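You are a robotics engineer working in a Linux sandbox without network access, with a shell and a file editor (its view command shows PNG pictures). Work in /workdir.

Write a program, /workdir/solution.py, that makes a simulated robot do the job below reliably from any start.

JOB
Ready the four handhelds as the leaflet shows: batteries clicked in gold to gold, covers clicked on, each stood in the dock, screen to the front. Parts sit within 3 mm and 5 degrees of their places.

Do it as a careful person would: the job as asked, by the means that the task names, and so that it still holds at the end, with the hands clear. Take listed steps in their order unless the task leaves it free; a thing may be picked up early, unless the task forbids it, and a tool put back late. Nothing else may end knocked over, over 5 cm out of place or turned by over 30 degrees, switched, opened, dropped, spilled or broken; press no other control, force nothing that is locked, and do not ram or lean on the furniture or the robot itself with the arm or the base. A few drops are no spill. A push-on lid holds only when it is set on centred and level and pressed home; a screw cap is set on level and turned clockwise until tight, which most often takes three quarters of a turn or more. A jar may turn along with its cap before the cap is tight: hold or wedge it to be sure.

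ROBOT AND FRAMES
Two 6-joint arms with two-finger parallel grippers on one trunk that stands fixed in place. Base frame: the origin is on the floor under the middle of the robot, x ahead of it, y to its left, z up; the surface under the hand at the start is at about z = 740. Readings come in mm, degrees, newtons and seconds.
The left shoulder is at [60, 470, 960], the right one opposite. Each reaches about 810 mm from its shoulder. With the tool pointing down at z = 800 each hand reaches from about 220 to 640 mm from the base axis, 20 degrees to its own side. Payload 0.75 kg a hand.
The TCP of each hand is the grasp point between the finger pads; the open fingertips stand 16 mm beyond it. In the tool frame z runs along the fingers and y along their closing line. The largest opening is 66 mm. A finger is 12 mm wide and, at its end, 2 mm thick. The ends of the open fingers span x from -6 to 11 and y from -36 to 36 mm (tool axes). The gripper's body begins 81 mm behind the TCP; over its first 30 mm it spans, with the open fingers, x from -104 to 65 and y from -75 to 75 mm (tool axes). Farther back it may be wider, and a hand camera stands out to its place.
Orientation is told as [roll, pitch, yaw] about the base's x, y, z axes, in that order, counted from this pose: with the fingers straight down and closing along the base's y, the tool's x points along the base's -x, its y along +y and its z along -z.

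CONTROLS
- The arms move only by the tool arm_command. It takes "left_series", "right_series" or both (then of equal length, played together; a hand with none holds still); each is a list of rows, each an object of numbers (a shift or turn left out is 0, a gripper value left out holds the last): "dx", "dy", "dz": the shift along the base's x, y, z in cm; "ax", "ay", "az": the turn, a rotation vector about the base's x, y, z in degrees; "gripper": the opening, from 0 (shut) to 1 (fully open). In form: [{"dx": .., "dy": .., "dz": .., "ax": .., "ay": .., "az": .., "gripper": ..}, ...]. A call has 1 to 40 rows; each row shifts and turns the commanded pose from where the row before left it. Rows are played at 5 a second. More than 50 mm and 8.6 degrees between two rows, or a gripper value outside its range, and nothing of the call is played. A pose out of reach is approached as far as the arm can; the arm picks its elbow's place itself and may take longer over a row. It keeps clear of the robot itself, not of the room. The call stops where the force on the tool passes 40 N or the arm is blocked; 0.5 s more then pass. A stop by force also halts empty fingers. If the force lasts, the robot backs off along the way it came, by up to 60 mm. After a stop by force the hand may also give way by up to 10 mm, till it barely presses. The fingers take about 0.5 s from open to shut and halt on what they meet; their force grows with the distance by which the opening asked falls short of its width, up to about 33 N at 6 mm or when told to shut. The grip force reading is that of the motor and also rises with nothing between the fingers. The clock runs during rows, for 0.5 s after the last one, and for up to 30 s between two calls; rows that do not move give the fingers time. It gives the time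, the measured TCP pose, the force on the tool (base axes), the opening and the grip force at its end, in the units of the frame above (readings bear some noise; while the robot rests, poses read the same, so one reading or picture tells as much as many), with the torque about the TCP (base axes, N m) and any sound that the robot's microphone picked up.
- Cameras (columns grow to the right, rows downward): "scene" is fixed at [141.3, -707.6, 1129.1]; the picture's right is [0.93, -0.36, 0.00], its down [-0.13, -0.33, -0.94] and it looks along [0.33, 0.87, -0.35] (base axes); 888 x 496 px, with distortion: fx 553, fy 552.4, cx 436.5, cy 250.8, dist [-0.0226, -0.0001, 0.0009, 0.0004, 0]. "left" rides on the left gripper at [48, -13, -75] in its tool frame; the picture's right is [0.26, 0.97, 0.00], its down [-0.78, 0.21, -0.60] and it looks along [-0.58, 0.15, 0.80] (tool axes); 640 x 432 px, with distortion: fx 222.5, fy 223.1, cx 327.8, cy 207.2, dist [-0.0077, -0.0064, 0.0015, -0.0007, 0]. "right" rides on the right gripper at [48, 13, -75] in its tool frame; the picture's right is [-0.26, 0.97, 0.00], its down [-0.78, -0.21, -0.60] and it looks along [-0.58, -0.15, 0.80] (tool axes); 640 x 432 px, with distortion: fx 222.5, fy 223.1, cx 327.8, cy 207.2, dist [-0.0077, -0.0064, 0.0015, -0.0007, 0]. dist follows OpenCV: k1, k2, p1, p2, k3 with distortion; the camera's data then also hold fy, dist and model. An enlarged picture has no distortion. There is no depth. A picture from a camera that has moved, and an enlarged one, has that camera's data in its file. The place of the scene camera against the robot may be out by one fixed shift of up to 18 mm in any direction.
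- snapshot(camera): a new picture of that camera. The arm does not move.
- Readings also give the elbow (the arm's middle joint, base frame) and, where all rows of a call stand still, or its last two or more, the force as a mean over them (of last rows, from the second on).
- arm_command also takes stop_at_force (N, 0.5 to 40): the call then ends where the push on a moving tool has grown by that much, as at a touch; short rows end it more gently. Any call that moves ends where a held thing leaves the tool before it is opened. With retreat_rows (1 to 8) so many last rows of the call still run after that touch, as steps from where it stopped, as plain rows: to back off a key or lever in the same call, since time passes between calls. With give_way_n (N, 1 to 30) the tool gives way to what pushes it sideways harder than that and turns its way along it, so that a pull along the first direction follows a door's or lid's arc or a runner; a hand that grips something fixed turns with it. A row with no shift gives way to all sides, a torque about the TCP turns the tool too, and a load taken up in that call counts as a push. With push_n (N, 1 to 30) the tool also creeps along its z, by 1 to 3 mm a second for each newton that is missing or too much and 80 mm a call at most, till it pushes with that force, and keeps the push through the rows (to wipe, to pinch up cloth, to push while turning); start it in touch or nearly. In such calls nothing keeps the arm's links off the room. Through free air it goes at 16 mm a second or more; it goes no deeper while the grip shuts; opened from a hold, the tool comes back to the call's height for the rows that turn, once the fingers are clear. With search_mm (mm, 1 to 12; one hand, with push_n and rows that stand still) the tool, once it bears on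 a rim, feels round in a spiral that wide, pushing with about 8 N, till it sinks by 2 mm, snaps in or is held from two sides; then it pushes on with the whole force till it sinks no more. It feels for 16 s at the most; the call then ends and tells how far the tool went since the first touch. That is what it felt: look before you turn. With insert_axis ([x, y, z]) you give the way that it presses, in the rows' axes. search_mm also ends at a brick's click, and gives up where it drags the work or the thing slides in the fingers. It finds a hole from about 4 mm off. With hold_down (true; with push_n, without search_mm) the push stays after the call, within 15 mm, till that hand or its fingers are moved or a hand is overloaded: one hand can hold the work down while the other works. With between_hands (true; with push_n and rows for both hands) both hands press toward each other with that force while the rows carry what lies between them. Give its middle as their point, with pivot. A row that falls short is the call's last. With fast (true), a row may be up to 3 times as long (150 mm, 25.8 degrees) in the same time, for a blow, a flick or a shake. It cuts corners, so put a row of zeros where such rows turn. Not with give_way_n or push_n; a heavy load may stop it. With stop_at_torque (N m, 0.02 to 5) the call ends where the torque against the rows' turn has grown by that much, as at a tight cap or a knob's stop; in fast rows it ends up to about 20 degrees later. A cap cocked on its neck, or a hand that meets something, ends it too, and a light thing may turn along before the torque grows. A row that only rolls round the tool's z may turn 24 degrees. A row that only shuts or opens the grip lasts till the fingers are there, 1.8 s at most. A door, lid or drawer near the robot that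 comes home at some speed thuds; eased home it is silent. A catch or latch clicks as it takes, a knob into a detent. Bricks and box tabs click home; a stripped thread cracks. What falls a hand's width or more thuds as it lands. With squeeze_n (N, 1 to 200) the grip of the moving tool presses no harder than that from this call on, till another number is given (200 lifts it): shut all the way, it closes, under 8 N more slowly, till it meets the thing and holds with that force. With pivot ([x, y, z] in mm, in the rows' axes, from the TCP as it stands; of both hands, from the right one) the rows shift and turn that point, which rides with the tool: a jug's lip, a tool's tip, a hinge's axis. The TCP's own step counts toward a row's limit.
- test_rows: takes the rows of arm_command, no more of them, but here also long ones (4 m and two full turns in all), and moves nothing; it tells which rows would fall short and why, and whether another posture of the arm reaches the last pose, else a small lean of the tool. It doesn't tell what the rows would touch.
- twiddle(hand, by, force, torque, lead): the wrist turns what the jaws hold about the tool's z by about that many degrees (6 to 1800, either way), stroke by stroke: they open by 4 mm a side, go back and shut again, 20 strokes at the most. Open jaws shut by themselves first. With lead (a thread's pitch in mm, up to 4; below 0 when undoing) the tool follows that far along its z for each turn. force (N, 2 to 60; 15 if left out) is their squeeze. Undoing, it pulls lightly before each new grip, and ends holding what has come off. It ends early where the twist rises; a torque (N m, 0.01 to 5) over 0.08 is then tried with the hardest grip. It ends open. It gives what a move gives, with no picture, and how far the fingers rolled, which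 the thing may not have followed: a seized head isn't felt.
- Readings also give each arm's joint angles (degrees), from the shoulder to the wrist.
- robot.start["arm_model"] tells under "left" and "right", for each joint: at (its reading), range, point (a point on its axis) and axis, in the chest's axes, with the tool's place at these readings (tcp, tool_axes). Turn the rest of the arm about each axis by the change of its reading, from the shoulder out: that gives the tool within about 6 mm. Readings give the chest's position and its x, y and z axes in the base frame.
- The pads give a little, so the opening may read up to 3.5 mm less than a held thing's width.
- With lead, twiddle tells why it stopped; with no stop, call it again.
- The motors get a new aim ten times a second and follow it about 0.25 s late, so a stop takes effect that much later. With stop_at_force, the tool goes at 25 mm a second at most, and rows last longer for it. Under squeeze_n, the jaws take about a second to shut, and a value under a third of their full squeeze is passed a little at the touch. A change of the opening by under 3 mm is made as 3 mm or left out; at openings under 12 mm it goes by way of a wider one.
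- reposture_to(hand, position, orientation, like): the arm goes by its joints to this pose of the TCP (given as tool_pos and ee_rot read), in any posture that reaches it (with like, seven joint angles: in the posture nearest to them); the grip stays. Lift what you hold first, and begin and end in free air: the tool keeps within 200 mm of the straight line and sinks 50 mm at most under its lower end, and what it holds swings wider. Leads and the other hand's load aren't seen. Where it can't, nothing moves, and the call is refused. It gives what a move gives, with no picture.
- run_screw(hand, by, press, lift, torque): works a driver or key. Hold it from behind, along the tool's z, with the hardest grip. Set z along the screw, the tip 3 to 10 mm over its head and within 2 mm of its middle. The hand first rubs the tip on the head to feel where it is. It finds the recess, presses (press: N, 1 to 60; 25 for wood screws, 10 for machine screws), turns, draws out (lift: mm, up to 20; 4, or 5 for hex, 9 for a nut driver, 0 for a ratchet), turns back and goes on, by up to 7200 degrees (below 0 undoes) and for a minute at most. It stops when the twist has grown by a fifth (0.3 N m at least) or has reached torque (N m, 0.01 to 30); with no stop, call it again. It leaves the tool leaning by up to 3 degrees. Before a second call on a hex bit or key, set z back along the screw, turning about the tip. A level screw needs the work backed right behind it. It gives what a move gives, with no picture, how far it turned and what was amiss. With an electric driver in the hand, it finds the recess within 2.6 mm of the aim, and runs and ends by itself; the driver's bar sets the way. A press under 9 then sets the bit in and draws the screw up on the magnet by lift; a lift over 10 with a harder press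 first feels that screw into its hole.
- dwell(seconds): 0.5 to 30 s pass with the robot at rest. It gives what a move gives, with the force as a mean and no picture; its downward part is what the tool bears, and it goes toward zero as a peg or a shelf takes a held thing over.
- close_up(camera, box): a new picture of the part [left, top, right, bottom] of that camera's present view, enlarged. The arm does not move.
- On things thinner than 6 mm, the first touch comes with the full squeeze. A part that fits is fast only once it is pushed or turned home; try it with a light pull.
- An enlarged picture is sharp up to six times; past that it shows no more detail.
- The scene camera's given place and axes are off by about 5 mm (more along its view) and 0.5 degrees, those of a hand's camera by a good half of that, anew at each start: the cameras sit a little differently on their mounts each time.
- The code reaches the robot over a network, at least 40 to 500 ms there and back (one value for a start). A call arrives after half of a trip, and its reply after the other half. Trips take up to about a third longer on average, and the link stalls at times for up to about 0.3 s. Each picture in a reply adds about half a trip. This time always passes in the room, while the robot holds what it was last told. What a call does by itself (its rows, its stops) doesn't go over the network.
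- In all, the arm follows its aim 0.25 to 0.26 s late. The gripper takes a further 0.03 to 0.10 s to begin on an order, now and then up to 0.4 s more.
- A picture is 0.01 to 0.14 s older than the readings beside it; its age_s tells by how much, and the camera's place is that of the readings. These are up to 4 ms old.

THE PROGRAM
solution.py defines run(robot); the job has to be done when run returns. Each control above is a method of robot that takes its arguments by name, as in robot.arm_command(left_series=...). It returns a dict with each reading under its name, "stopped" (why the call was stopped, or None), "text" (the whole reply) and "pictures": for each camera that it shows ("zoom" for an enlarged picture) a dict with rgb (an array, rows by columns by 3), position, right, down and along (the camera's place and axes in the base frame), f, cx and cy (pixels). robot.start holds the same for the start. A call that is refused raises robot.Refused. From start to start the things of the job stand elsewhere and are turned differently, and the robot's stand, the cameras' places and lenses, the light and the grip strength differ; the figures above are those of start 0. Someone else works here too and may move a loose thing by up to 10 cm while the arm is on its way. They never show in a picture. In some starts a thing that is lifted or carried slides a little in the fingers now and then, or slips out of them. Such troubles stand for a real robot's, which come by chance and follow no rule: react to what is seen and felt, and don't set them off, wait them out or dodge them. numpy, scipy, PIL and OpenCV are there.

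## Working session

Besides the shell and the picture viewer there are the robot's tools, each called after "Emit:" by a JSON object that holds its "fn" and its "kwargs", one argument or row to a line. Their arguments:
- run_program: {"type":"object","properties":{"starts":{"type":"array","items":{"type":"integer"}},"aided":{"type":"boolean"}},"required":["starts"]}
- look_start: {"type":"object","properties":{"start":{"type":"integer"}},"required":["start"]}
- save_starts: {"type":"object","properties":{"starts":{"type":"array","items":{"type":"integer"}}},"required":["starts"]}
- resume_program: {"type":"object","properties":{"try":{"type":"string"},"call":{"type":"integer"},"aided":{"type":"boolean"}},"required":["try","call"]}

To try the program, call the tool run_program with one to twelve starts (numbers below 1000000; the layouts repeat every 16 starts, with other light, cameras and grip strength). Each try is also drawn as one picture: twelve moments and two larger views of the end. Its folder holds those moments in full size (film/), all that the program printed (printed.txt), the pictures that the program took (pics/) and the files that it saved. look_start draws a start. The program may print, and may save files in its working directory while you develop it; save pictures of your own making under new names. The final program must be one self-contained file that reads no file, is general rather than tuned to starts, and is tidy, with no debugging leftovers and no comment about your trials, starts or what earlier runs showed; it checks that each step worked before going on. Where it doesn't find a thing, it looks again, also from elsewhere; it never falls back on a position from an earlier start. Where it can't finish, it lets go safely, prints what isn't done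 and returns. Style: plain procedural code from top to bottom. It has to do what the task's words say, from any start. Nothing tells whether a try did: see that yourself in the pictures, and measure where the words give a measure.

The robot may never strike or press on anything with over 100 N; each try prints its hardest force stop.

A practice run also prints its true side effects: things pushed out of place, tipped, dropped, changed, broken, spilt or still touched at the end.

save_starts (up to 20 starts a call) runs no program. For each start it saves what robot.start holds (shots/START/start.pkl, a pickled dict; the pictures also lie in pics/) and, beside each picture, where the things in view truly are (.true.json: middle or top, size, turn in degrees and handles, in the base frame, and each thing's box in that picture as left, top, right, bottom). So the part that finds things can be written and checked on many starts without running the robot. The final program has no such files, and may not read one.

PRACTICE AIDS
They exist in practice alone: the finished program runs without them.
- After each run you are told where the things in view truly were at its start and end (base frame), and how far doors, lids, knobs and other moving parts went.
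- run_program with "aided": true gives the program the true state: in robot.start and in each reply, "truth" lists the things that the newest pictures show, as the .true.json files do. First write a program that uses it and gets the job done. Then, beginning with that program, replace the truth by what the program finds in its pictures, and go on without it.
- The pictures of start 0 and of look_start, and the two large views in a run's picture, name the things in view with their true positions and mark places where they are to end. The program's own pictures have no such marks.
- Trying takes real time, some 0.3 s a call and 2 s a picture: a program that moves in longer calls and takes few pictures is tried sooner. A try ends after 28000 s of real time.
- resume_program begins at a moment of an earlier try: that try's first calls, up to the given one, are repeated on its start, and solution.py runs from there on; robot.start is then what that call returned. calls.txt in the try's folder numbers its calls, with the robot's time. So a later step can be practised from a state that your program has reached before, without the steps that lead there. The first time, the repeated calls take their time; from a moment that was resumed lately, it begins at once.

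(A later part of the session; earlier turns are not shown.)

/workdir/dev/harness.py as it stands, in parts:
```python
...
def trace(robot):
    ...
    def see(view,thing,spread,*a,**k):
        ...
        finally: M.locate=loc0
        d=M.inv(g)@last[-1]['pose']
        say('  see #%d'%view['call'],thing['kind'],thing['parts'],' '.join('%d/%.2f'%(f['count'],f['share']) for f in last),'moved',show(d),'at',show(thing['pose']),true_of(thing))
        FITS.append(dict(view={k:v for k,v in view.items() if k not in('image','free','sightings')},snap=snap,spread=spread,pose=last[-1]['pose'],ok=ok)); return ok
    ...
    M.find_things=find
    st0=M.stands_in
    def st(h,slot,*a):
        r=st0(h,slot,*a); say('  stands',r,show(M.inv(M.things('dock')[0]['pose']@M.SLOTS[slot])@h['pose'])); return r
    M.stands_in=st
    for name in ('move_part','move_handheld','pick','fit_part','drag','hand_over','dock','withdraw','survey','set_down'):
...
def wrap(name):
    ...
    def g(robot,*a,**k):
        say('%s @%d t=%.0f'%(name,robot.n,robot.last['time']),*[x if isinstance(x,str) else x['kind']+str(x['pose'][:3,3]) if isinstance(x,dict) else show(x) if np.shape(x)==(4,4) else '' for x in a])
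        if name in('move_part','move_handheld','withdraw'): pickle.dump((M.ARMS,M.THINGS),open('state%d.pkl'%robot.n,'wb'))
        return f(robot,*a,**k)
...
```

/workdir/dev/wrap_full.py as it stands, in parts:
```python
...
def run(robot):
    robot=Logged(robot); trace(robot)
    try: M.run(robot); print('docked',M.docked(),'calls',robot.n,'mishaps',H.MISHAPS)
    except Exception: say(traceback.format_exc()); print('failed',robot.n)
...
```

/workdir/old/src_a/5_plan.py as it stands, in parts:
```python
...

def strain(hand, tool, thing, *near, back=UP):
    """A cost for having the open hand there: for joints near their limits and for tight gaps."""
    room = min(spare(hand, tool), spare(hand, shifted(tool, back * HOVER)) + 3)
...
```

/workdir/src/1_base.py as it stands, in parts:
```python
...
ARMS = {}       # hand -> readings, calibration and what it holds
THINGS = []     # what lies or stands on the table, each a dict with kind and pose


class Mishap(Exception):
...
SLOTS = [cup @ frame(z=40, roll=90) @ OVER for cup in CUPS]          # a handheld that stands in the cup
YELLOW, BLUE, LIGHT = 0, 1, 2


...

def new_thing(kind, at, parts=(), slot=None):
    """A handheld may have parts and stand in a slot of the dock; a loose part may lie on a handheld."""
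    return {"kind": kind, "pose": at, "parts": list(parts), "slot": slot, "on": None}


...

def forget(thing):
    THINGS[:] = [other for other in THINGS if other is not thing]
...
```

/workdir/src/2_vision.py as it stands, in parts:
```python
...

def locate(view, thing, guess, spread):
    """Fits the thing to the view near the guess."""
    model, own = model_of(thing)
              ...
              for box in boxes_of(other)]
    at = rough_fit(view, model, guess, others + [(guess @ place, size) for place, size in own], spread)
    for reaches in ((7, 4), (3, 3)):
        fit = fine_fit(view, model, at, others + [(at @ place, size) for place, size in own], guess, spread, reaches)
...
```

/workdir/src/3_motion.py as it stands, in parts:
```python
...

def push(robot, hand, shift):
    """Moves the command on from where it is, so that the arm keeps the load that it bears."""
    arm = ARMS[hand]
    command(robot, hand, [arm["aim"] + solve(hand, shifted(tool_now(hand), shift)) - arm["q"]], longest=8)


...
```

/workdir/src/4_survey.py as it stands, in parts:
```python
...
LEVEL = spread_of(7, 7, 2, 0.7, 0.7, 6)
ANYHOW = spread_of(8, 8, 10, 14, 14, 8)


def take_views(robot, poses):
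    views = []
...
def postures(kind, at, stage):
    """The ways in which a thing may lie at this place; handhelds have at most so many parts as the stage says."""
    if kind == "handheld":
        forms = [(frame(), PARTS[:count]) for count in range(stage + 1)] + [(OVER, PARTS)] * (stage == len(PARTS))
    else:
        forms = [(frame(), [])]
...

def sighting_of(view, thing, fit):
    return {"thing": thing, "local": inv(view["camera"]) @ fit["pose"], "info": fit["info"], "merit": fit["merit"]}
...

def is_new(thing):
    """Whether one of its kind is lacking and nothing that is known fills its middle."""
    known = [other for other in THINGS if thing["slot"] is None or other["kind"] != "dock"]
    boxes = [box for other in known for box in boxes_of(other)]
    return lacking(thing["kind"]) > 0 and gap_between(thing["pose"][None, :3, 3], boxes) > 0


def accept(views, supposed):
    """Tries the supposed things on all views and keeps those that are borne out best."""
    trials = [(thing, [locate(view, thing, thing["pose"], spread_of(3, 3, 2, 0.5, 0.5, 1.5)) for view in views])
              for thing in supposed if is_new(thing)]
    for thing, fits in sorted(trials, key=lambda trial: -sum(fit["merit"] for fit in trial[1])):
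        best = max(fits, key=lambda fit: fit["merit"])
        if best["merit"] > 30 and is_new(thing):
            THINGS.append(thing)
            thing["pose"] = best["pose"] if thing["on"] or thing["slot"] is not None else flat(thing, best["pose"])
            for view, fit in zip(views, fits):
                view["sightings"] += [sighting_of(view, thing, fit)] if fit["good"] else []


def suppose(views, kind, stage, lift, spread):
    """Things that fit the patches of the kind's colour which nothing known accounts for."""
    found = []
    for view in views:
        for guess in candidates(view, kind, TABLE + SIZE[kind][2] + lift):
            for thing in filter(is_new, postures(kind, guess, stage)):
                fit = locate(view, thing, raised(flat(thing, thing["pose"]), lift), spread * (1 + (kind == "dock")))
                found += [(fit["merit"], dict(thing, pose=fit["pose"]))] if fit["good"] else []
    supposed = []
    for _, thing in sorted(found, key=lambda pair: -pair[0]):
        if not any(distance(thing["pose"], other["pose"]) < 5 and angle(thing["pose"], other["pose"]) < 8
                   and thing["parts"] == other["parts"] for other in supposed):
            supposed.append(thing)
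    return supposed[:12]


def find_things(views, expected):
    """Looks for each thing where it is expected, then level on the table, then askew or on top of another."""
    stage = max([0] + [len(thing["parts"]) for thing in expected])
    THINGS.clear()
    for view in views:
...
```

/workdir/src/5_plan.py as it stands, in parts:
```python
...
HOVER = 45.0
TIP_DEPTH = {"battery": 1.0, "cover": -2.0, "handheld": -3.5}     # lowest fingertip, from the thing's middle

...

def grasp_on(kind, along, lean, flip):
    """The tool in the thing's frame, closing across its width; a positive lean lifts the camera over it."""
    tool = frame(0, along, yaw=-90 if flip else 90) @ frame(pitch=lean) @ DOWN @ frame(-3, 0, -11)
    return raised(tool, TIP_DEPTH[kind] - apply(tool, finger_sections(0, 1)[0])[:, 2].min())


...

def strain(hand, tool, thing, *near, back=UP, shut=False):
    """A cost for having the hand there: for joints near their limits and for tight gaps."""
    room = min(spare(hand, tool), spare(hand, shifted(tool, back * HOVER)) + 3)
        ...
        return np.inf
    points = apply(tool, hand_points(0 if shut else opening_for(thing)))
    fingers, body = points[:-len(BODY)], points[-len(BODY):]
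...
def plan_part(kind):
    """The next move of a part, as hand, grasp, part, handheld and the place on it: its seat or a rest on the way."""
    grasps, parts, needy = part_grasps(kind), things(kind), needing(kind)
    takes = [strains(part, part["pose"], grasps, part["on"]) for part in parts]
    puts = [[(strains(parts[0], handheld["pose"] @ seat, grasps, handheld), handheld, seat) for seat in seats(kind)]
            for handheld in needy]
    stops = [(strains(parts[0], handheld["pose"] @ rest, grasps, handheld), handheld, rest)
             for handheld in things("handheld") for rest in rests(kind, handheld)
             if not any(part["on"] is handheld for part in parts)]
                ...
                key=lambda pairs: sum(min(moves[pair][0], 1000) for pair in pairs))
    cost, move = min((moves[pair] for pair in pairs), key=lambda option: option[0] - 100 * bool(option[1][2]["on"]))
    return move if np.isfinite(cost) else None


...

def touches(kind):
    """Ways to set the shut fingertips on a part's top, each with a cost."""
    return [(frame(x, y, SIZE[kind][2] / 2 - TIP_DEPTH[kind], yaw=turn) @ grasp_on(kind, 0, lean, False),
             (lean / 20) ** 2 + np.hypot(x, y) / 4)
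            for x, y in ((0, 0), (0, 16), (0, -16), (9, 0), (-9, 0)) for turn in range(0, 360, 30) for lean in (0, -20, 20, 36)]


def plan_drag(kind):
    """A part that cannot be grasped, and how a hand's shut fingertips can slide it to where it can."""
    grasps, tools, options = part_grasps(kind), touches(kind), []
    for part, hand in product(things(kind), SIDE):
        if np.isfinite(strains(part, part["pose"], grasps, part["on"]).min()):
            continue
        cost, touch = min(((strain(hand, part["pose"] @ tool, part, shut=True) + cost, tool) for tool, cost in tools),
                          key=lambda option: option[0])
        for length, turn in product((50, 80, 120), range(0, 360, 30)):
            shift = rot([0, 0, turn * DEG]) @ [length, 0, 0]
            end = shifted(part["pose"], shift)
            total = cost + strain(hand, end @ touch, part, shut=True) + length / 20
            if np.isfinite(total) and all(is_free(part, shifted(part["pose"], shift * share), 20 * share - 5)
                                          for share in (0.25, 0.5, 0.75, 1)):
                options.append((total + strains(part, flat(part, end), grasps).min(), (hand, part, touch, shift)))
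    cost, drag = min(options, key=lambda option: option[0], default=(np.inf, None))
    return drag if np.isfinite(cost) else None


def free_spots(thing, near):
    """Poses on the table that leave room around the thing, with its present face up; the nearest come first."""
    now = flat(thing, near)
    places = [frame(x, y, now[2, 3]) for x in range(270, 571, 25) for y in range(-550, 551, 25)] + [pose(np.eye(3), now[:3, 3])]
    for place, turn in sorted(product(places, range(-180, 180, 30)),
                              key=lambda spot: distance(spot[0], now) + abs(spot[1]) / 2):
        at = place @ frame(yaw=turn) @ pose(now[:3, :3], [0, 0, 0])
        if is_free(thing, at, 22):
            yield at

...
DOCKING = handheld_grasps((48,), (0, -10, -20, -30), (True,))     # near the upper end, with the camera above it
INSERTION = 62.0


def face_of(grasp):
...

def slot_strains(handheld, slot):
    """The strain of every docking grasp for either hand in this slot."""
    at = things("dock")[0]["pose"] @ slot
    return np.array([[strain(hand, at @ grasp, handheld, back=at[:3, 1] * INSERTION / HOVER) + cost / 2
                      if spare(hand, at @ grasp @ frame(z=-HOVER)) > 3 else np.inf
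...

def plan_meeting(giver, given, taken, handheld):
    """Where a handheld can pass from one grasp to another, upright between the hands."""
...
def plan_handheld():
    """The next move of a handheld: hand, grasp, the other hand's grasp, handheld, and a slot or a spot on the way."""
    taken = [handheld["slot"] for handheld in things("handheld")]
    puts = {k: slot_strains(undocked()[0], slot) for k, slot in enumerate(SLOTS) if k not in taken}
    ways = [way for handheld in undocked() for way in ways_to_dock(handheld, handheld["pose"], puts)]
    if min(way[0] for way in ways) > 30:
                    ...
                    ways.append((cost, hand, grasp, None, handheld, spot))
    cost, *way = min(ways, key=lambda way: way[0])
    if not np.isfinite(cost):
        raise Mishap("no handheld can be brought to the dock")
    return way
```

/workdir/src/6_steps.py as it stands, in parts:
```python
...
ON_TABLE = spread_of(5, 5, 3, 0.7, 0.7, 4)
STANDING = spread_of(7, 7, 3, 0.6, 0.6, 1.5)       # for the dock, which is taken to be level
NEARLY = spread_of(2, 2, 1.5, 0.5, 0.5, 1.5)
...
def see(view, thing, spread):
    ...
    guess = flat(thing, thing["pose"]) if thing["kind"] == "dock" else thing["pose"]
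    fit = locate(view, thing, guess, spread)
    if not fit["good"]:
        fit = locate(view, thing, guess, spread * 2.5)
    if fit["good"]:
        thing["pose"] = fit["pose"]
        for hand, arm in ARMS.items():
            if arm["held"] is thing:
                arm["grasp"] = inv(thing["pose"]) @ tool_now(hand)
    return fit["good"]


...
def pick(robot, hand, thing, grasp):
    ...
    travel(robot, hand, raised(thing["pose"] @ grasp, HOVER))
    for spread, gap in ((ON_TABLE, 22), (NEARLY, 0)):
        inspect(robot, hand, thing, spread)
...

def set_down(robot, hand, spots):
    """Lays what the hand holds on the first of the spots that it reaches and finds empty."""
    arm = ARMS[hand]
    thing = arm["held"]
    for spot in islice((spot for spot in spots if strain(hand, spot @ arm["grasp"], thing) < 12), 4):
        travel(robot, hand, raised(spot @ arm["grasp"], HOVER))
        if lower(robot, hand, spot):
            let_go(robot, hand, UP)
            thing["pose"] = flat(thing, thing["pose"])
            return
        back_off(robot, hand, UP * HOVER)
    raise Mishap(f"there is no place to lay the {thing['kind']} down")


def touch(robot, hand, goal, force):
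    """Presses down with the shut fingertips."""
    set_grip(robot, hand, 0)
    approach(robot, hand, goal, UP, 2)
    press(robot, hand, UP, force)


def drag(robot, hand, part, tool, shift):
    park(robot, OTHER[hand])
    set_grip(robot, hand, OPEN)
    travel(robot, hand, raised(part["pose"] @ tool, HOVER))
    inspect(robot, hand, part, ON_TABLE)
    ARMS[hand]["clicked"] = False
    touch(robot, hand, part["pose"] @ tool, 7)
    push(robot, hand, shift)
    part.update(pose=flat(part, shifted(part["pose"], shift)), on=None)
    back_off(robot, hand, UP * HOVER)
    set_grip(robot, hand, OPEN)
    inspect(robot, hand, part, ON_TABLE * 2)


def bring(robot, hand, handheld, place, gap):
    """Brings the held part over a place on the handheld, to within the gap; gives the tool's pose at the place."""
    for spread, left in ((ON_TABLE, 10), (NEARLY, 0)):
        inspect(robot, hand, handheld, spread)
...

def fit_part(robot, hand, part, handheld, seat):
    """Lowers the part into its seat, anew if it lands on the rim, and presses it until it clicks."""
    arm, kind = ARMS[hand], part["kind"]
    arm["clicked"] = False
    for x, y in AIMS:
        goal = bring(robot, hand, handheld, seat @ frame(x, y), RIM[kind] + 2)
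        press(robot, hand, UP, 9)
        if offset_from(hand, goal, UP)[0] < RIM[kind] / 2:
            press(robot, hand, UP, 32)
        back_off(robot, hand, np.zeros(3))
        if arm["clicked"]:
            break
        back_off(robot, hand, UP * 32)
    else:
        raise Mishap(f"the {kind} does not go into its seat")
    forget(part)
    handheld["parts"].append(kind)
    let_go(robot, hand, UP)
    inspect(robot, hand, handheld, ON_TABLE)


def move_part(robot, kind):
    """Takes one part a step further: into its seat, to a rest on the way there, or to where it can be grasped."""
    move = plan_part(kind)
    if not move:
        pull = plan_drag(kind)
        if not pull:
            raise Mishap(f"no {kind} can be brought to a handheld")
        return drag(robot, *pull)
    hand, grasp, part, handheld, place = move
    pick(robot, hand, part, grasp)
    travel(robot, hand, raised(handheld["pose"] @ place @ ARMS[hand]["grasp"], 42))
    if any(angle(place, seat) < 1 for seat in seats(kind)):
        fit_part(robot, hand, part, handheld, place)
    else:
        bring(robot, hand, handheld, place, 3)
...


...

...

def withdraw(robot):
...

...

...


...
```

```bash
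cd /workdir && cat > dev/p5.py <<'E'
from p2 import *
for s in range(16):
    setup(s); D=M.things('dock')[0]['pose']; h=M.things('handheld')[0]
    row=[]
    for k in range(4):
        at=D@M.SLOTS[k]
        row.append(max(M.spare(hand,at@g) for hand in M.SIDE for g,_ in M.DOCKING))
    print(s,D[:2,3].round(),round(M.heading(D)),np.round(row))
for s,k in ((12,3),(12,2),(13,1)):
    setup(s); D=M.things('dock')[0]['pose']; h=M.things('handheld')[0]; at=D@M.SLOTS[k]; print(s,at[:3,3])
    for hand in M.SIDE:
      for along in (30,48,60):
        out=[]
        for lean in (10,0,-10,-20,-30,-40):
            g=M.OVER@M.grasp_on('handheld',along,lean,True)
            pts=M.apply(at@g,M.hand_points(66))
            out.append('%+d: %.0f/%.0f(%.0f)'%(lean,M.spare(hand,at@g),M.spare(hand,M.shifted(at@g,at[:3,1]*70)),M.clearance(pts[-len(M.BODY):],M.obstacles(h))))
        print('  ',hand,along,*out)
E
python3 dev/p5.py
```

```text
0 [588. 170.] 107 [10. 20. 32. 42.]
1 [492. -13.] -98 [33. 29. 28. 40.]
2 [557.  74.] -105 [20. 28. 25. 19.]
3 [534.  -3.] -93 [33. 24. 23. 34.]
4 [507.  63.] -77 [42. 32. 20. 28.]
5 [560.   0.] -86 [33. 19. 22. 30.]
6 [544.  43.] -103 [31. 26. 22. 27.]
7 [536.   6.] -103 [30. 27. 16. 34.]
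8 [475.  -6.] -95 [38. 31. 30. 40.]
9 [513. -15.] -83 [36. 21. 30. 33.]
10 [517. -97.] -84 [23. 30. 33. 35.]
11 [539.   2.] -103 [29. 26. 17. 34.]
12 [643. 102.] -102 [19. 21. 16. -1.]
13 [593. -52.] -94 [22.  5. 23. 32.]
14 [485.  69.] -91 [38. 35. 27. 32.]
15 [490. -78.] -86 [30. 29. 37. 39.]
12 [627.6 -29.7 838.4]
   left 30 +10: -5/-1(6) +0: -2/-0(27) -10: -1/-5(44) -20: -7/-21(66) -30: -22/-42(90) -40: -45/-68(115)
   left 48 +10: -4/-1(23) +0: -1/-2(45) -10: -1/-10(62) -20: -7/-26(84) -30: -26/-49(108) -40: -50/-75(133)
   left 60 +10: -3/-2(35) +0: -0/-5(57) -10: -1/-13(74) -20: -10/-30(96) -30: -30/-53(120) -40: -54/-80(144)
   right 30 +10: -17/-11(6) +0: -14/-9(27) -10: -10/-16(44) -20: -14/-26(66) -30: -26/-41(90) -40: -41/-60(115)
   right 48 +10: -15/-9(23) +0: -12/-12(45) -10: -9/-19(62) -20: -16/-31(84) -30: -29/-47(108) -40: -45/-66(133)
   right 60 +10: -14/-10(35) +0: -11/-14(57) -10: -10/-22(74) -20: -18/-34(96) -30: -31/-50(120) -40: -48/-70(144)
12 [645.9  56.4 838.4]
   left 30 +10: 8/14(6) +0: 12/17(28) -10: 15/18(46) -20: 15/17(66) -30: 13/4(90) -40: 0/-24(115)
   left 48 +10: 10/16(24) +0: 14/18(46) -10: 16/19(64) -20: 16/16(84) -30: 13/-5(108) -40: -5/-31(133)
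   left 60 +10: 11/16(36) +0: 15/19(58) -10: 17/19(76) -20: 16/16(96) -30: 12/-8(120) -40: -9/-36(144)
   right 30 +10: -87/-87(6) +0: -85/-89(28) -10: -87/-94(46) -20: -93/-104(66) -30: -103/-118(90) -40: -117/-134(115)
   right 48 +10: -86/-88(24) +0: -85/-91(46) -10: -88/-98(64) -20: -95/-108(84) -30: -106/-122(108) -40: -121/-139(133)
   right 60 +10: -86/-89(36) +0: -86/-93(58) -10: -89/-100(76) -20: -97/-111(96) -30: -109/-126(120) -40: -124/-143(144)
13 [608.4  -9.  838.4]
   left 30 +10: -2/3(6) +0: 2/6(27) -10: 4/5(45) -20: 2/-7(66) -30: -8/-27(90) -40: -28/-50(115)
   left 48 +10: -1/4(23) +0: 3/6(45) -10: 5/2(63) -20: 2/-13(84) -30: -12/-33(108) -40: -33/-57(133)
   left 60 +10: 0/5(35) +0: 4/6(57) -10: 5/-5(75) -20: 1/-17(96) -30: -15/-37(120) -40: -37/-62(144)
   right 30 +10: -6/0(6) +0: -1/2(27) -10: 1/0(45) -20: -1/-11(66) -30: -11/-28(90) -40: -29/-49(115)
   right 48 +10: -4/1(23) +0: 0/2(45) -10: 2/-5(63) -20: -4/-16(84) -30: -14/-34(108) -40: -33/-55(133)
   right 60 +10: -3/1(35) +0: 1/2(57) -10: 2/-5(75) -20: -5/-19(96) -30: -17/-38(120) -40: -36/-59(144)
```

```bash
cd /workdir && cp -r src dev/src_028 && cat > dev/e1.py <<'E'
from sub import sub
# ---- base
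sub('src/1_base.py',"""THINGS = []     # what lies or stands on the table, each a dict with kind and pose
""","""THINGS = []     # what lies or stands on the table, each a dict with kind and pose
PULLS = []      # the shifts by which the dock has been drawn nearer
""")
sub('src/1_base.py',"""YELLOW, BLUE, LIGHT = 0, 1, 2
""","""LEAN = frame(0, -74, -1.2, roll=3) @ frame(0, 74)                    # how it leans there when it is let go
YELLOW, BLUE, LIGHT = 0, 1, 2
""")
sub('src/1_base.py','''def new_thing(kind, at, parts=(), slot=None):
    """A handheld may have parts and stand in a slot of the dock; a loose part may lie on a handheld."""
    return {"kind": kind, "pose": at, "parts": list(parts), "slot": slot, "on": None}
''','''def new_thing(kind, at, parts=(), slot=None, on=None):
    """A handheld may have parts and stand in a slot of the dock; a loose thing may lie on another."""
    return {"kind": kind, "pose": at, "parts": list(parts), "slot": slot, "on": on}
''')
sub('src/1_base.py','''def forget(thing):''','''def docked():
    return [handheld for handheld in things("handheld") if handheld["slot"] is not None]


def forget(thing):''')
# ---- vision
sub('src/2_vision.py','''def locate(view, thing, guess, spread):
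    """Fits the thing to the view near the guess."""''','''def locate(view, thing, guess, spread, scope=1.0):
    """Fits the thing to the view near the guess; the scope widens or narrows the search."""''')
sub('src/2_vision.py',"for place, size in own], spread)\n    for reaches","for place, size in own], spread * scope)\n    for reaches")
# ---- motion
sub('src/3_motion.py','''def push(robot, hand, shift):
    """Moves the command on from where it is, so that the arm keeps the load that it bears."""
    arm = ARMS[hand]
    command(robot, hand, [arm["aim"] + solve(hand, shifted(tool_now(hand), shift)) - arm["q"]], longest=8)
''','''def slide(robot, hand, shift):
    """Takes the tool along the table by moving its command on, so that it keeps pressing down."""
    arm = ARMS[hand]
    goal = shifted(tool_now(hand), shift)
    for _ in range(3 + int(np.linalg.norm(shift) / 15)):
        left = difference(goal, tool_now(hand))[:3] * [1, 1, 0]
        if left @ unit(shift) < 3:
            break
        step = unit(left) * min(15, np.linalg.norm(left))
        command(robot, hand, [arm["aim"] + solve(hand, shifted(tool_now(hand), step)) - arm["q"]], longest=6)
''')
# ---- survey
s=open('/workdir/src/4_survey.py').read()
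a=s.index('def is_new(thing):')
s=s[:a]+'''def is_new(thing):
    """Whether one of its kind is lacking and nothing that is known fills its middle."""
    known = [other for other in THINGS if thing["slot"] is None or other["kind"] != "dock"]
    boxes = [box for other in known for box in boxes_of(other)]
    return lacking(thing["kind"]) > 0 and gap_between(thing["pose"][None, :3, 3], boxes) > 0


def support_of(thing):
    """The known thing that it touches most closely, if any."""
    points = box_points(thing["pose"], SIZE[thing["kind"]], 8)
    gap, other = min([(5, None)] + [(gap_between(points, boxes_of(other)), other) for other in THINGS],
                     key=lambda pair: pair[0])
    return other


def accept(views, supposed):
    """Tries the supposed things on all views and keeps those that are borne out best."""
    trials = [(thing, [locate(view, thing, thing["pose"], AS_FOUND if is_flat(thing) else AS_LEFT) for view in views])
              for thing in supposed if is_new(thing)]
    for thing, fits in sorted(trials, key=lambda trial: -sum(fit["merit"] for fit in trial[1])):
        best = max(fits, key=lambda fit: fit["merit"])
        thing = dict(thing, pose=flat(thing, best["pose"]) if is_flat(thing) else best["pose"], parts=list(thing["parts"]))
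        support = support_of(thing) if thing["on"] else None
        if best["merit"] > 30 and is_new(thing) and bool(support) == bool(thing["on"]):
            thing["on"] = support
            THINGS.append(thing)
            for view, fit in zip(views, fits):
                view["sightings"] += [sighting_of(view, thing, fit)] if fit["good"] else []


def suppose(views, kind, stage, lift):
    """Things that fit the patches of the kind's colour which nothing known accounts for.

    Without a lift they lie flat on the table; with one they lie about so high, and maybe askew, on something else.
    """
    found, spread = [], (ANYHOW if lift else LEVEL) * (1 + (kind == "dock"))
    for view in views if lacking(kind) else []:
        for guess in candidates(view, kind, TABLE + SIZE[kind][2] + lift):
            for thing in postures(kind, guess, stage):
                thing.update(pose=raised(flat(thing, thing["pose"]), lift), on=bool(lift))
                fit = locate(view, thing, thing["pose"], spread) if is_new(thing) else {"good": False}
                found += [(fit["merit"], dict(thing, pose=fit["pose"]))] if fit["good"] else []
    return distinct([thing for _, thing in sorted(found, key=lambda pair: -pair[0])])[:20]


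def distinct(supposed):
    kept = []
    for thing in supposed:
        if not any(distance(thing["pose"], other["pose"]) < 5 and angle(thing["pose"], other["pose"]) < 8
                   and thing["parts"] == other["parts"] for other in kept):
            kept.append(thing)
    return kept


def find_things(views, expected, stage):
    """Looks for each thing where it is expected, anywhere flat on the table, and then askew or on top of another."""
    THINGS.clear()
    for view in views:
        view["sightings"] = []
    for kind in COUNT:
        supposed = [thing for thing in expected if thing["kind"] == kind and thing["slot"] is None]
        if kind == "handheld" and stage > len(PARTS):
            supposed += [new_thing(kind, dock["pose"] @ slot @ LEAN, PARTS, k)
                         for dock in things("dock") for k, slot in enumerate(SLOTS)]
        accept(views, distinct(suppose(views, kind, stage, 0) + supposed))
    for kind in ["handheld"] + PARTS:
        accept(views, distinct([thing for lift in (10, 24, 45) for thing in suppose(views, kind, stage, lift)]))


def recall(known):
    """Adds what pictures do not tell: a part that was not heard to click is loose, and a slot once filled stays so."""
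    for before, handheld in product(known, things("handheld")):
        if distance(before["pose"], handheld["pose"]) < 15 and len(handheld["parts"]) > len(before["parts"]):
            kind = handheld["parts"].pop()
            THINGS.append(new_thing(kind, handheld["pose"] @ SEAT[kind], on=handheld))
    for before in known:
        if lacking("handheld") and before["slot"] not in [None] + [handheld["slot"] for handheld in docked()]:
            THINGS.append(before)


def survey(robot):
    """Finds all things afresh, from further places too if one is lacking."""
    first, known = not THINGS, things("handheld")
    views = take_views(robot, SURVEY)
    if first:
        calibrate_roughly(views)
    expected = [other for thing in THINGS for other in (postures(thing["kind"], thing["pose"], 0) if first else [thing])]
    stage = max([0] + [len(handheld["parts"]) + 1 for handheld in known])
    find_things(views, expected, stage)
    if any(lacking(kind) for kind in COUNT):
        views += take_views(robot, SECOND_SURVEY)
        find_things(views, expected, stage)
    if first:
        calibrate_arms(views)
    recall(known)


'''
open('/workdir/src/4_survey.py','w').write(s)
sub('src/4_survey.py','''ANYHOW = spread_of(8, 8, 10, 14, 14, 8)
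''','''ANYHOW = spread_of(8, 8, 10, 14, 14, 8)
AS_FOUND = spread_of(3, 3, 2, 0.5, 0.5, 1.5)
AS_LEFT = spread_of(4, 4, 4, 1.5, 1.5, 1.5)
''')
sub('src/4_survey.py','''    """The ways in which a thing may lie at this place; handhelds have at most so many parts as the stage says."""
    if kind == "handheld":
        forms = [(frame(), PARTS[:count]) for count in range(stage + 1)] + [(OVER, PARTS)] * (stage == len(PARTS))
''','''    """The ways in which a thing may lie at this place, when the job has come to this stage: parts first, then the dock."""
    if kind == "handheld":
        forms = ([(frame(), PARTS[:count]) for count in range(len(PARTS) + 1)] + [(OVER, PARTS)])[:stage + 1]
''')
sub('src/4_survey.py','''def sighting_of(''','''def is_flat(thing):
    return not thing["on"] and thing["slot"] is None


def sighting_of(''')
# ---- plan
sub('src/5_plan.py','"battery": 1.0, "cover"','"battery": 1.5, "cover"')
sub('src/5_plan.py','''    """The next move of a part, as hand, grasp, part, handheld and the place on it: its seat or a rest on the way."""
    grasps, parts, needy = part_grasps(kind), things(kind), needing(kind)
    takes = [strains(part, part["pose"], grasps, part["on"]) for part in parts]
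    puts = [[(strains(parts[0], handheld["pose"] @ seat, grasps, handheld), handheld, seat) for seat in seats(kind)]
            for handheld in needy]
''','''    """The next move of a part, as hand, grasp, part, handheld and the place on it: its seat or a rest on the way."""
    grasps, parts, needy = part_grasps(kind), things(kind), needing(kind)
    takes = [strains(part, part["pose"], grasps, part["on"]) for part in parts]
    resting = [part for part in parts if part["on"]]
    puts = [[(strains(parts[0], handheld["pose"] @ seat, grasps, handheld, *resting), handheld, seat) for seat in seats(kind)]
            for handheld in needy]
''')
s=open('/workdir/src/5_plan.py').read()
a,b=s.index('def touches(kind):'),s.index('def free_spots(')
s=s[:a]+'''def touches(kind):
    """Ways to set the shut fingertips on a part's top or on a ledge of the dock, each with a cost."""
    spots = product((0, -44, 44), (-41, 41)) if kind == "dock" else ((0, 0), (0, 16), (0, -16), (9, 0), (-9, 0))
    return [(frame(x, y, SIZE[kind][2] / 2, yaw=turn) @ fingertips(lean, False), (lean / 20) ** 2 + np.hypot(x, y) / 4)
            for x, y in spots for turn in range(0, 360, 30) for lean in (0, -20, 20, 36)]


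def drags(thing, lengths):
    """Ways to slide the thing over free table with shut fingertips: the cost, where it ends, and how it is done."""
    for hand in SIDE:
        cost, touch = min(((strain(hand, raised(thing["pose"] @ tool, 6), None) + cost, tool)
                           for tool, cost in touches(thing["kind"])), key=lambda option: option[0])
        for length, turn in product(lengths, range(0, 360, 30)):
            shift = rot([0, 0, turn * DEG]) @ [length, 0, 0]
            end = shifted(thing["pose"], shift)
            total = cost + strain(hand, end @ touch, None, thing) + length / 20
            if np.isfinite(total) and all(is_free(thing, shifted(thing["pose"], shift * share), 20 * share - 5)
                                          for share in (0.25, 0.5, 0.75, 1)):
                yield total, flat(thing, end), (hand, thing, touch, shift)


def best_of(options):
    cost, choice = min(options, key=lambda option: option[0], default=(np.inf, None))
    return choice if np.isfinite(cost) else None


def plan_drag(kind):
    """How a part that cannot be grasped can be slid to where it can."""
    grasps = part_grasps(kind)
    stuck = [part for part in things(kind) if np.isinf(strains(part, part["pose"], grasps, part["on"]).min())]
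    return best_of((cost + strains(part, end, grasps).min(), drag)
                   for part in stuck for cost, end, drag in drags(part, (50, 80, 120)))


'''+s[b:]
open('/workdir/src/5_plan.py','w').write(s)
sub('src/5_plan.py','''def grasp_on(kind, along, lean, flip):
    """The tool in the thing's frame, closing across its width; a positive lean lifts the camera over it."""
    tool = frame(0, along, yaw=-90 if flip else 90) @ frame(pitch=lean) @ DOWN @ frame(-3, 0, -11)
    return raised(tool, TIP_DEPTH[kind] - apply(tool, finger_sections(0, 1)[0])[:, 2].min())
''','''def fingertips(lean, flip):
    """The tool with its fingertips on the origin, closing along x; a positive lean lifts the camera over them."""
    tool = frame(yaw=-90 if flip else 90) @ frame(pitch=lean) @ DOWN @ frame(-3, 0, -11)
    return raised(tool, -apply(tool, finger_sections(0, 1)[0])[:, 2].min())


def grasp_on(kind, along, lean, flip):
    """The tool in the thing's frame, closing across its width."""
    return frame(0, along, TIP_DEPTH[kind]) @ fingertips(lean, flip)
''')
sub('src/5_plan.py','''def strain(hand, tool, thing, *near, back=UP, shut=False):
    """A cost for having the hand there: for joints near their limits and for tight gaps."""''','''def strain(hand, tool, thing, *near, back=UP):
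    """A cost for having the hand there, open around the thing or else shut: for joints near their limits and tight gaps."""''')
sub('src/5_plan.py','hand_points(0 if shut else opening_for(thing))','hand_points(opening_for(thing) if thing else 0)')
sub('src/5_plan.py','''    cost, move = min((moves[pair] for pair in pairs), key=lambda option: option[0] - 100 * bool(option[1][2]["on"]))
    return move if np.isfinite(cost) else None
''','''    return best_of((moves[i, j][0] - 100 * bool(parts[i]["on"]), moves[i, j][1]) for i, j in pairs)
''')
sub('src/5_plan.py','''def slot_strains(handheld, slot):
    """The strain of every docking grasp for either hand in this slot."""
    at = things("dock")[0]["pose"] @ slot
''','''def slot_strains(handheld, at):
    """The strain of every docking grasp for either hand, with the handheld standing at this pose."""
''')
sub('src/5_plan.py','''def plan_meeting(''','''def plan_pull():
    """How the empty dock can be drawn a little nearer, if a slot is hard to reach."""
    def worst(at):
        return max(slot_strains(undocked()[0], at @ slot).min() for slot in SLOTS)

    dock = things("dock")[0]
    if docked() or worst(dock["pose"]) < 8:
        return None
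    return best_of((cost + 3 * worst(end), drag) for cost, end, drag in drags(dock, (20, 30, 38))
                   if np.linalg.norm(sum(PULLS) + drag[-1]) < PULL_LIMIT and worst(end) < worst(dock["pose"]) - 2)


def plan_meeting(''')
sub('src/5_plan.py','''INSERTION = 62.0
''','''INSERTION = 62.0
PULL_LIMIT = 40.0     # how far the dock may be drawn from its place
''')
sub('src/5_plan.py','''    taken = [handheld["slot"] for handheld in things("handheld")]
    puts = {k: slot_strains(undocked()[0], slot) for k, slot in enumerate(SLOTS) if k not in taken}
''','''    taken, dock = [handheld["slot"] for handheld in docked()], things("dock")[0]
    puts = {k: slot_strains(undocked()[0], dock["pose"] @ slot) for k, slot in enumerate(SLOTS) if k not in taken}
''')
sub('src/5_plan.py','''    cost, *way = min(ways, key=lambda way: way[0])
    if not np.isfinite(cost):
        raise Mishap("no handheld can be brought to the dock")
    return way
''','''    return best_of((way[0], way[1:]) for way in ways)
''')
# ---- steps
sub('src/6_steps.py','''    fit = locate(view, thing, guess, spread)
    if not fit["good"]:
        fit = locate(view, thing, guess, spread * 2.5)
    if fit["good"]:
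        thing["pose"] = fit["pose"]
        for hand, arm in ARMS.items():
            if arm["held"] is thing:
                arm["grasp"] = inv(thing["pose"]) @ tool_now(hand)
    return fit["good"]
''','''    for wider in (1, 2.5):
        fit = max((locate(view, thing, guess, spread * wider, scope) for scope in (1, 0.5, 1.6)), key=lambda fit: fit["merit"])
        if fit["good"]:
            thing["pose"] = fit["pose"]
            for hand, arm in ARMS.items():
                if arm["held"] is thing:
                    arm["grasp"] = inv(thing["pose"]) @ tool_now(hand)
            return True
    return False
''')
sub('src/6_steps.py','''STANDING =''','''ON_TOP = spread_of(5, 5, 4, 3, 3, 4)
STANDING =''')
sub('src/6_steps.py','for spread, gap in ((ON_TABLE, 22), (NEARLY, 0)):','for spread, gap in ((ON_TOP if thing["on"] else ON_TABLE, 22), (NEARLY, 0)):')
s=open('/workdir/src/6_steps.py').read()
a,b=s.index('def set_down('),s.index('def bring(')
s=s[:a]+'''def set_down(robot, hand, spots):
    """Lays what the hand holds on the first of the spots that it reaches and finds empty, or else right below."""
    arm = ARMS[hand]
    thing = arm["held"]
    for spot in islice((spot for spot in spots if strain(hand, spot @ arm["grasp"], thing) < 12), 4):
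        travel(robot, hand, raised(spot @ arm["grasp"], HOVER))
        if lower(robot, hand, spot):
            break
        back_off(robot, hand, UP * HOVER)
    else:
        lower(robot, hand, raised(thing["pose"], -clearance(apply(tool_now(hand), moving_points(hand)), obstacles(thing))))
    let_go(robot, hand, UP)
    thing["pose"] = flat(thing, thing["pose"])


def drag(robot, hand, thing, touch, shift):
    """Presses the shut fingertips on the thing and slides it over the table."""
    is_dock = thing["kind"] == "dock"
    park(robot, OTHER[hand])
    set_grip(robot, hand, OPEN)
    travel(robot, hand, raised(thing["pose"] @ touch, HOVER))
    inspect(robot, hand, thing, STANDING if is_dock else ON_TABLE)
    start, ARMS[hand]["clicked"] = thing["pose"], False
    set_grip(robot, hand, 0)
    approach(robot, hand, start @ touch, UP, 2)
    press(robot, hand, UP, 12 if is_dock else 7)
    slide(robot, hand, shift)
    thing.update(pose=flat(thing, shifted(start, shift)), on=None)
    if is_dock:
        PULLS.append(shift)
    back_off(robot, hand, UP * HOVER)
    set_grip(robot, hand, OPEN)
    inspect(robot, hand, thing, ON_TABLE * 2)
    if is_dock:
        PULLS[-1] = difference(thing["pose"], start)[:3]


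'''+s[b:]
a,b=s.index('def fit_part('),s.index('def hand_over(')
s=s[:a]+'''def fit_part(robot, hand, part, handheld, seat):
    """Lowers the part into its seat, anew if it lands on the rim, and presses it until it clicks.

    A part that is in but does not click is left there, to be taken up with a better hold.
    """
    arm, kind = ARMS[hand], part["kind"]
    arm["clicked"] = False
    for x, y in AIMS:
        goal = bring(robot, hand, handheld, seat @ frame(x, y), RIM[kind] + 2)
        press(robot, hand, UP, 9)
        if arm["clicked"] or offset_from(hand, goal, UP)[0] < RIM[kind] / 2:
            break
        back_off(robot, hand, np.zeros(3))
        back_off(robot, hand, UP * 32)
    else:
        raise Mishap(f"the {kind} does not go into its seat")
    try:
        press(robot, hand, UP, 32)
    finally:
        part["on"] = handheld
        if arm["clicked"]:
            forget(part)
            handheld["parts"].append(kind)
        let_go(robot, hand, UP)
    inspect(robot, hand, handheld, ON_TABLE)


def move_part(robot, hand, grasp, part, handheld, place):
    """Takes a part to its seat in the handheld, or to a rest on it."""
    pick(robot, hand, part, grasp)
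    travel(robot, hand, raised(handheld["pose"] @ place @ ARMS[hand]["grasp"], 42))
    if any(angle(place, seat) < 1 for seat in seats(part["kind"])):
        fit_part(robot, hand, part, handheld, place)
    else:
        bring(robot, hand, handheld, place, 3)
        lower(robot, hand, handheld["pose"] @ place)
        part["on"] = handheld
        let_go(robot, hand, UP)


'''+s[b:]
a=s.index('def stands_in(')
s=s[:a]+'''def stands_at(handheld, place):
    place = things("dock")[0]["pose"] @ place
    return distance(handheld["pose"], place) < 5 and angle(handheld["pose"], place) < 6


def dock(robot, hand, slot):
    """Slides the held handheld down the rear wall of a cup, against which it then leans."""
    arm, handheld, base = ARMS[hand], ARMS[hand]["held"], things("dock")[0]
    place = SLOTS[slot] @ frame(0, -74, 1.8, roll=-2.5) @ frame(0, 74)
    up = (base["pose"] @ SLOTS[slot])[:3, 1]
    travel(robot, hand, shifted(base["pose"] @ place @ arm["grasp"], up * (INSERTION + 10)))
    arm["clicked"] = False
    for _ in range(4):
        for gap in (46, 2):
            inspect(robot, hand, base, STANDING)
            approach(robot, hand, base["pose"] @ place @ arm["grasp"], up, gap, stride=8)
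        press(robot, hand, up, 6)
        inspect(robot, hand, base, STANDING)
        if stands_at(handheld, place):
            break
        back_off(robot, hand, up * (INSERTION + 5 - offset_from(hand, base["pose"] @ place @ arm["grasp"], up)[0]))
    else:
        raise Mishap("the handheld does not go into the dock")
    handheld["slot"] = slot
    let_go(robot, hand, -tool_now(hand)[:3, 2])
    handheld["pose"] = base["pose"] @ SLOTS[slot] @ LEAN
    view = look_at(robot, hand, boxes_of(handheld)[0], boxes_of(base)[1 + slot])
    if not (see(view, base, STANDING) and see(view, handheld, AS_LEFT) and stands_at(handheld, SLOTS[slot] @ LEAN)):
        raise Mishap("the handheld does not stand properly in the dock")


def move_handheld(robot, hand, grasp, other_grasp, handheld, target):
    """Takes a handheld into a slot of the dock, or to a spot from which it can be docked."""
    pick(robot, hand, handheld, grasp)
    if other_grasp is not None:
        hand_over(robot, hand, other_grasp)
        hand = OTHER[hand]
    if isinstance(target, int):
        dock(robot, hand, target)
    else:
        set_down(robot, hand, [target])


# ---------------------------------------------------------------- the job

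ROUNDS = 16     # how often the table is looked over at the most
MOVES = 30      # how many moves are made at the most before it is looked over again


'''+s[s.index('def withdraw('):s.index('def work(')]+'''def next_move():
    """The step that brings the job on, with its arguments: batteries come first, then covers, then the dock."""
    plans = [(step, plan, [kind]) for kind in PARTS if things(kind) and needing(kind)
             for step, plan in ((move_part, plan_part), (drag, plan_drag))]
    if undocked() and things("dock"):
        plans += [(drag, plan_pull, []), (move_handheld, plan_handheld, [])]
    for step, plan, subject in plans:
        arguments = plan(*subject)
        if arguments:
            return step, arguments
    return None, None


def work(robot):
    """Goes on with the job for as long as a move can be found; tells whether any was made."""
    for count in range(MOVES):
        step, arguments = next_move()
        if not step:
            return count > 0
        step(robot, *arguments)
    return True


def report():
    """Prints what is not done."""
    for kind in PARTS:
        fitted = sum(kind in handheld["parts"] for handheld in things("handheld"))
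        if fitted < COUNT[kind]:
            print(f"Not done: {COUNT[kind] - fitted} of the handhelds have no {kind} clicked in.")
    if len(docked()) < COUNT["handheld"]:
        print(f"Not done: {COUNT['handheld'] - len(docked())} of the handhelds do not stand in the dock.")


def run(robot):
    start_arms(robot.start)
    for _ in range(ROUNDS):
        try:
            if THINGS:
                withdraw(robot)
            survey(robot)
            if not work(robot):
                break
        except Mishap as mishap:
            print(f"Looking the table over again: {mishap}.")
    try:
        withdraw(robot)
    except Mishap as mishap:
        print(f"The hands are not clear: {mishap}.")
    report()
'''
open('/workdir/src/6_steps.py','w').write(s)
# ---- harness
sub('dev/harness.py',"""    st0=M.stands_in
    def st(h,slot,*a):
        r=st0(h,slot,*a); say('  stands',r,show(M.inv(M.things('dock')[0]['pose']@M.SLOTS[slot])@h['pose'])); return r
    M.stands_in=st""","""    st0=M.stands_at
    def st(h,place):
        r=st0(h,place); say('  stands',r,show(M.inv(M.things('dock')[0]['pose']@place)@h['pose'])); return r
    M.stands_at=st""")
sub('dev/harness.py',"""        d=M.inv(g)@last[-1]['pose']
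""","""        last=[max(last[i:i+3],key=lambda f:(f['merit'],f['count'])) for i in range(0,len(last),3)]
        d=M.inv(g)@last[-1]['pose']
""")
sub('dev/harness.py',"if name in('move_part','move_handheld','withdraw')","if name in('move_part','move_handheld','withdraw','drag')")
sub('dev/wrap_full.py',"M.docked()","len(M.docked())")
E
cd dev && python3 e1.py && python3 build.py && cat > p2.py <<'E'
from harness import *
LL=pickle.load(open('/workdir/dev/layouts.pkl','rb'))
KIND={'handheld':'handheld','battery':'battery','battery cover':'cover','charging dock':'dock'}
def setup(s):
    M.start_arms(pickle.load(open('/workdir/shots/0/start.pkl','rb'))); M.THINGS.clear(); M.PULLS.clear()
    for t in LL[s]:
        if t['name'] in KIND:
            th=M.new_thing(KIND[t['name']],None); th['pose']=M.flat(th,M.frame(*t['centre'],yaw=t['yaw'])); M.THINGS.append(th)
def lean(g): return np.degrees(np.arcsin(g[2,0]))
def play(out):
    while len(out)<40:
        step,a=M.next_move()
        if not step: break
        if step is M.drag:
            out.append('drag-%s-%s%s'%(a[1]['kind'],a[0],a[3][:2].round())); a[1]['pose']=M.shifted(a[1]['pose'],a[3])
            if a[1]['kind']=='dock': M.PULLS.append(a[3])
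        elif step is M.move_part:
            hand,g,part,hh,place=a
            seat=abs(place[0,0])>.5
            out.append('%s%s%+.0f'%(hand[0].upper(),'' if seat else '*',lean(g)))
            if seat: hh['parts'].append(part['kind']); M.forget(part)
            else: part['pose']=hh['pose']@place; part['on']=hh
        else:
            hand,g,g2,hh,t=a
            try:
                if g2 is not None: M.plan_meeting(hand,g,g2,hh)
            except M.Mishap as e: out.append('STUCK '+str(e)); return
            if isinstance(t,int): out.append('%s%+.0f%s>%d'%(hand[0].upper(),lean(g),'' if g2 is None else 'h%+.0f'%lean(g2),t)); hh['slot']=t; hh['pose']=M.things('dock')[0]['pose']@M.SLOTS[t]@M.LEAN
            else: out.append('%s*%s'%(hand[0].upper(),t[:2,3].round())); hh['pose']=t
    out.append('DONE' if len(M.docked())==4 else 'STUCK')
if __name__=='__main__':
  for s in map(int,sys.argv[1:]):
    setup(s); out=[]; t0=time.time(); play(out); print(s,*out,'%.0fs'%(time.time()-t0),flush=True)
E
(python3 p2.py 0 8 12 2 4 6 & python3 p2.py 13 9 10 7 11 5; wait)
```

```text
1567 lines
13 L-0 L+10 L*-0 R+10 L*+10 R+10 R-0 R-0 R+20 R*+20 L-0 drag-dock-right[-33.  19.] L-0h+0>3 R-0h+0>0 L+12h+10>2 R-0h+10>1 DONE 14s
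9 L-0 L-10 L-0 L*-0 R+10 R-0 R-0 R+10 R*+10 L-0 L-0h+0>2 R-0h+0>0 L-0h+0>3 R-0h+10>1 DONE 11s
0 L-0 L-0 L+10 L+30 R+10 R*-0 L+10 R*-0 L+10 R*+20 L+10 L-20>2 L-10>3 L*[345. 100.] L-20>1 R*[320. -50.] R-20>0 DONE 31s
8 L-0 L-0 L-10 drag-battery-left[80.  0.] L*+10 R-0 R-0 R-0 R*+10 L+10 R*-10 L+10 L-0h+0>3 R-0h+0>0 R-12h+0>1 L-12h+0>2 DONE 12s
10 L-0 L+20 L*-0 R+10 drag-battery-left[-43.  25.] L*-0 R+10 R-0 R-0 R+10 R-20 L-0h+0>1 R-0h+10>0 L+12h+0>2 R*[295.   0.] L-0h+0>3 DONE 20s
7 L-0 L-0 L*+10 R+10 L*-0 R-0 R-0 R-0 R-10 R*+10 L-0 L-0h+0>3 R-0h+0>0 R-0h+0>1 L-0h+20>2 DONE 12s
11 L-0 L-0 L-0 L*-10 R-0 R-0 R-0 R*-0 L-10 R*+10 L-10 L-0h+0>3 R-0h+0>0 R-0h+0>1 L-0h+20>2 DONE 12s
5 L-0 L-0 L-0 L*+10 R-0 R-0 R+10 R*-0 L+10 R*-0 L+10 L-0h+0>3 R-0h+0>0 L-0h+10>2 R-0h+10>1 DONE 12s
12 L-0 L-0 L+10 L-28 R-0 R*-0 L+30 R*-10 L+30 drag-cover-right[-120.    0.] R*-0 L+30 drag-dock-left[-33.  19.] R+12h+0>1 L*[295. -25.] R-0h+0>2 L*[320. -25.] R-0h+0>0 L*[295.   0.] R-0h+10>3 DONE 49s
2 L-0 L-0 L-0 L*-0 R-0 R-0 R-10 R*-0 L-0 R*+10 L-0 R-0h+0>1 R-12h+0>2 L-0h+10>3 L*[320.  25.] R+12h+0>0 DONE 18s
4 L-0 L-0 L+10 L*+20 R+10 R-0 R-10 R*+10 L-0 R*+10 L-0 L-0h+0>3 R-0h+0>0 L-0h+10>2 L*[320. -25.] R-0h+0>1 DONE 17s
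6 L-0 L-0 L+10 L*+20 R-0 R-0 R-0 R-10 R*-0 L+10 R-0h+0>0 R-0h+0>1 L-0h+10>3 R-12h+10>2 DONE 11s
```

```bash
cd /workdir && cp dev/wrap_full.py solution.py
```

```text
(no output)
```

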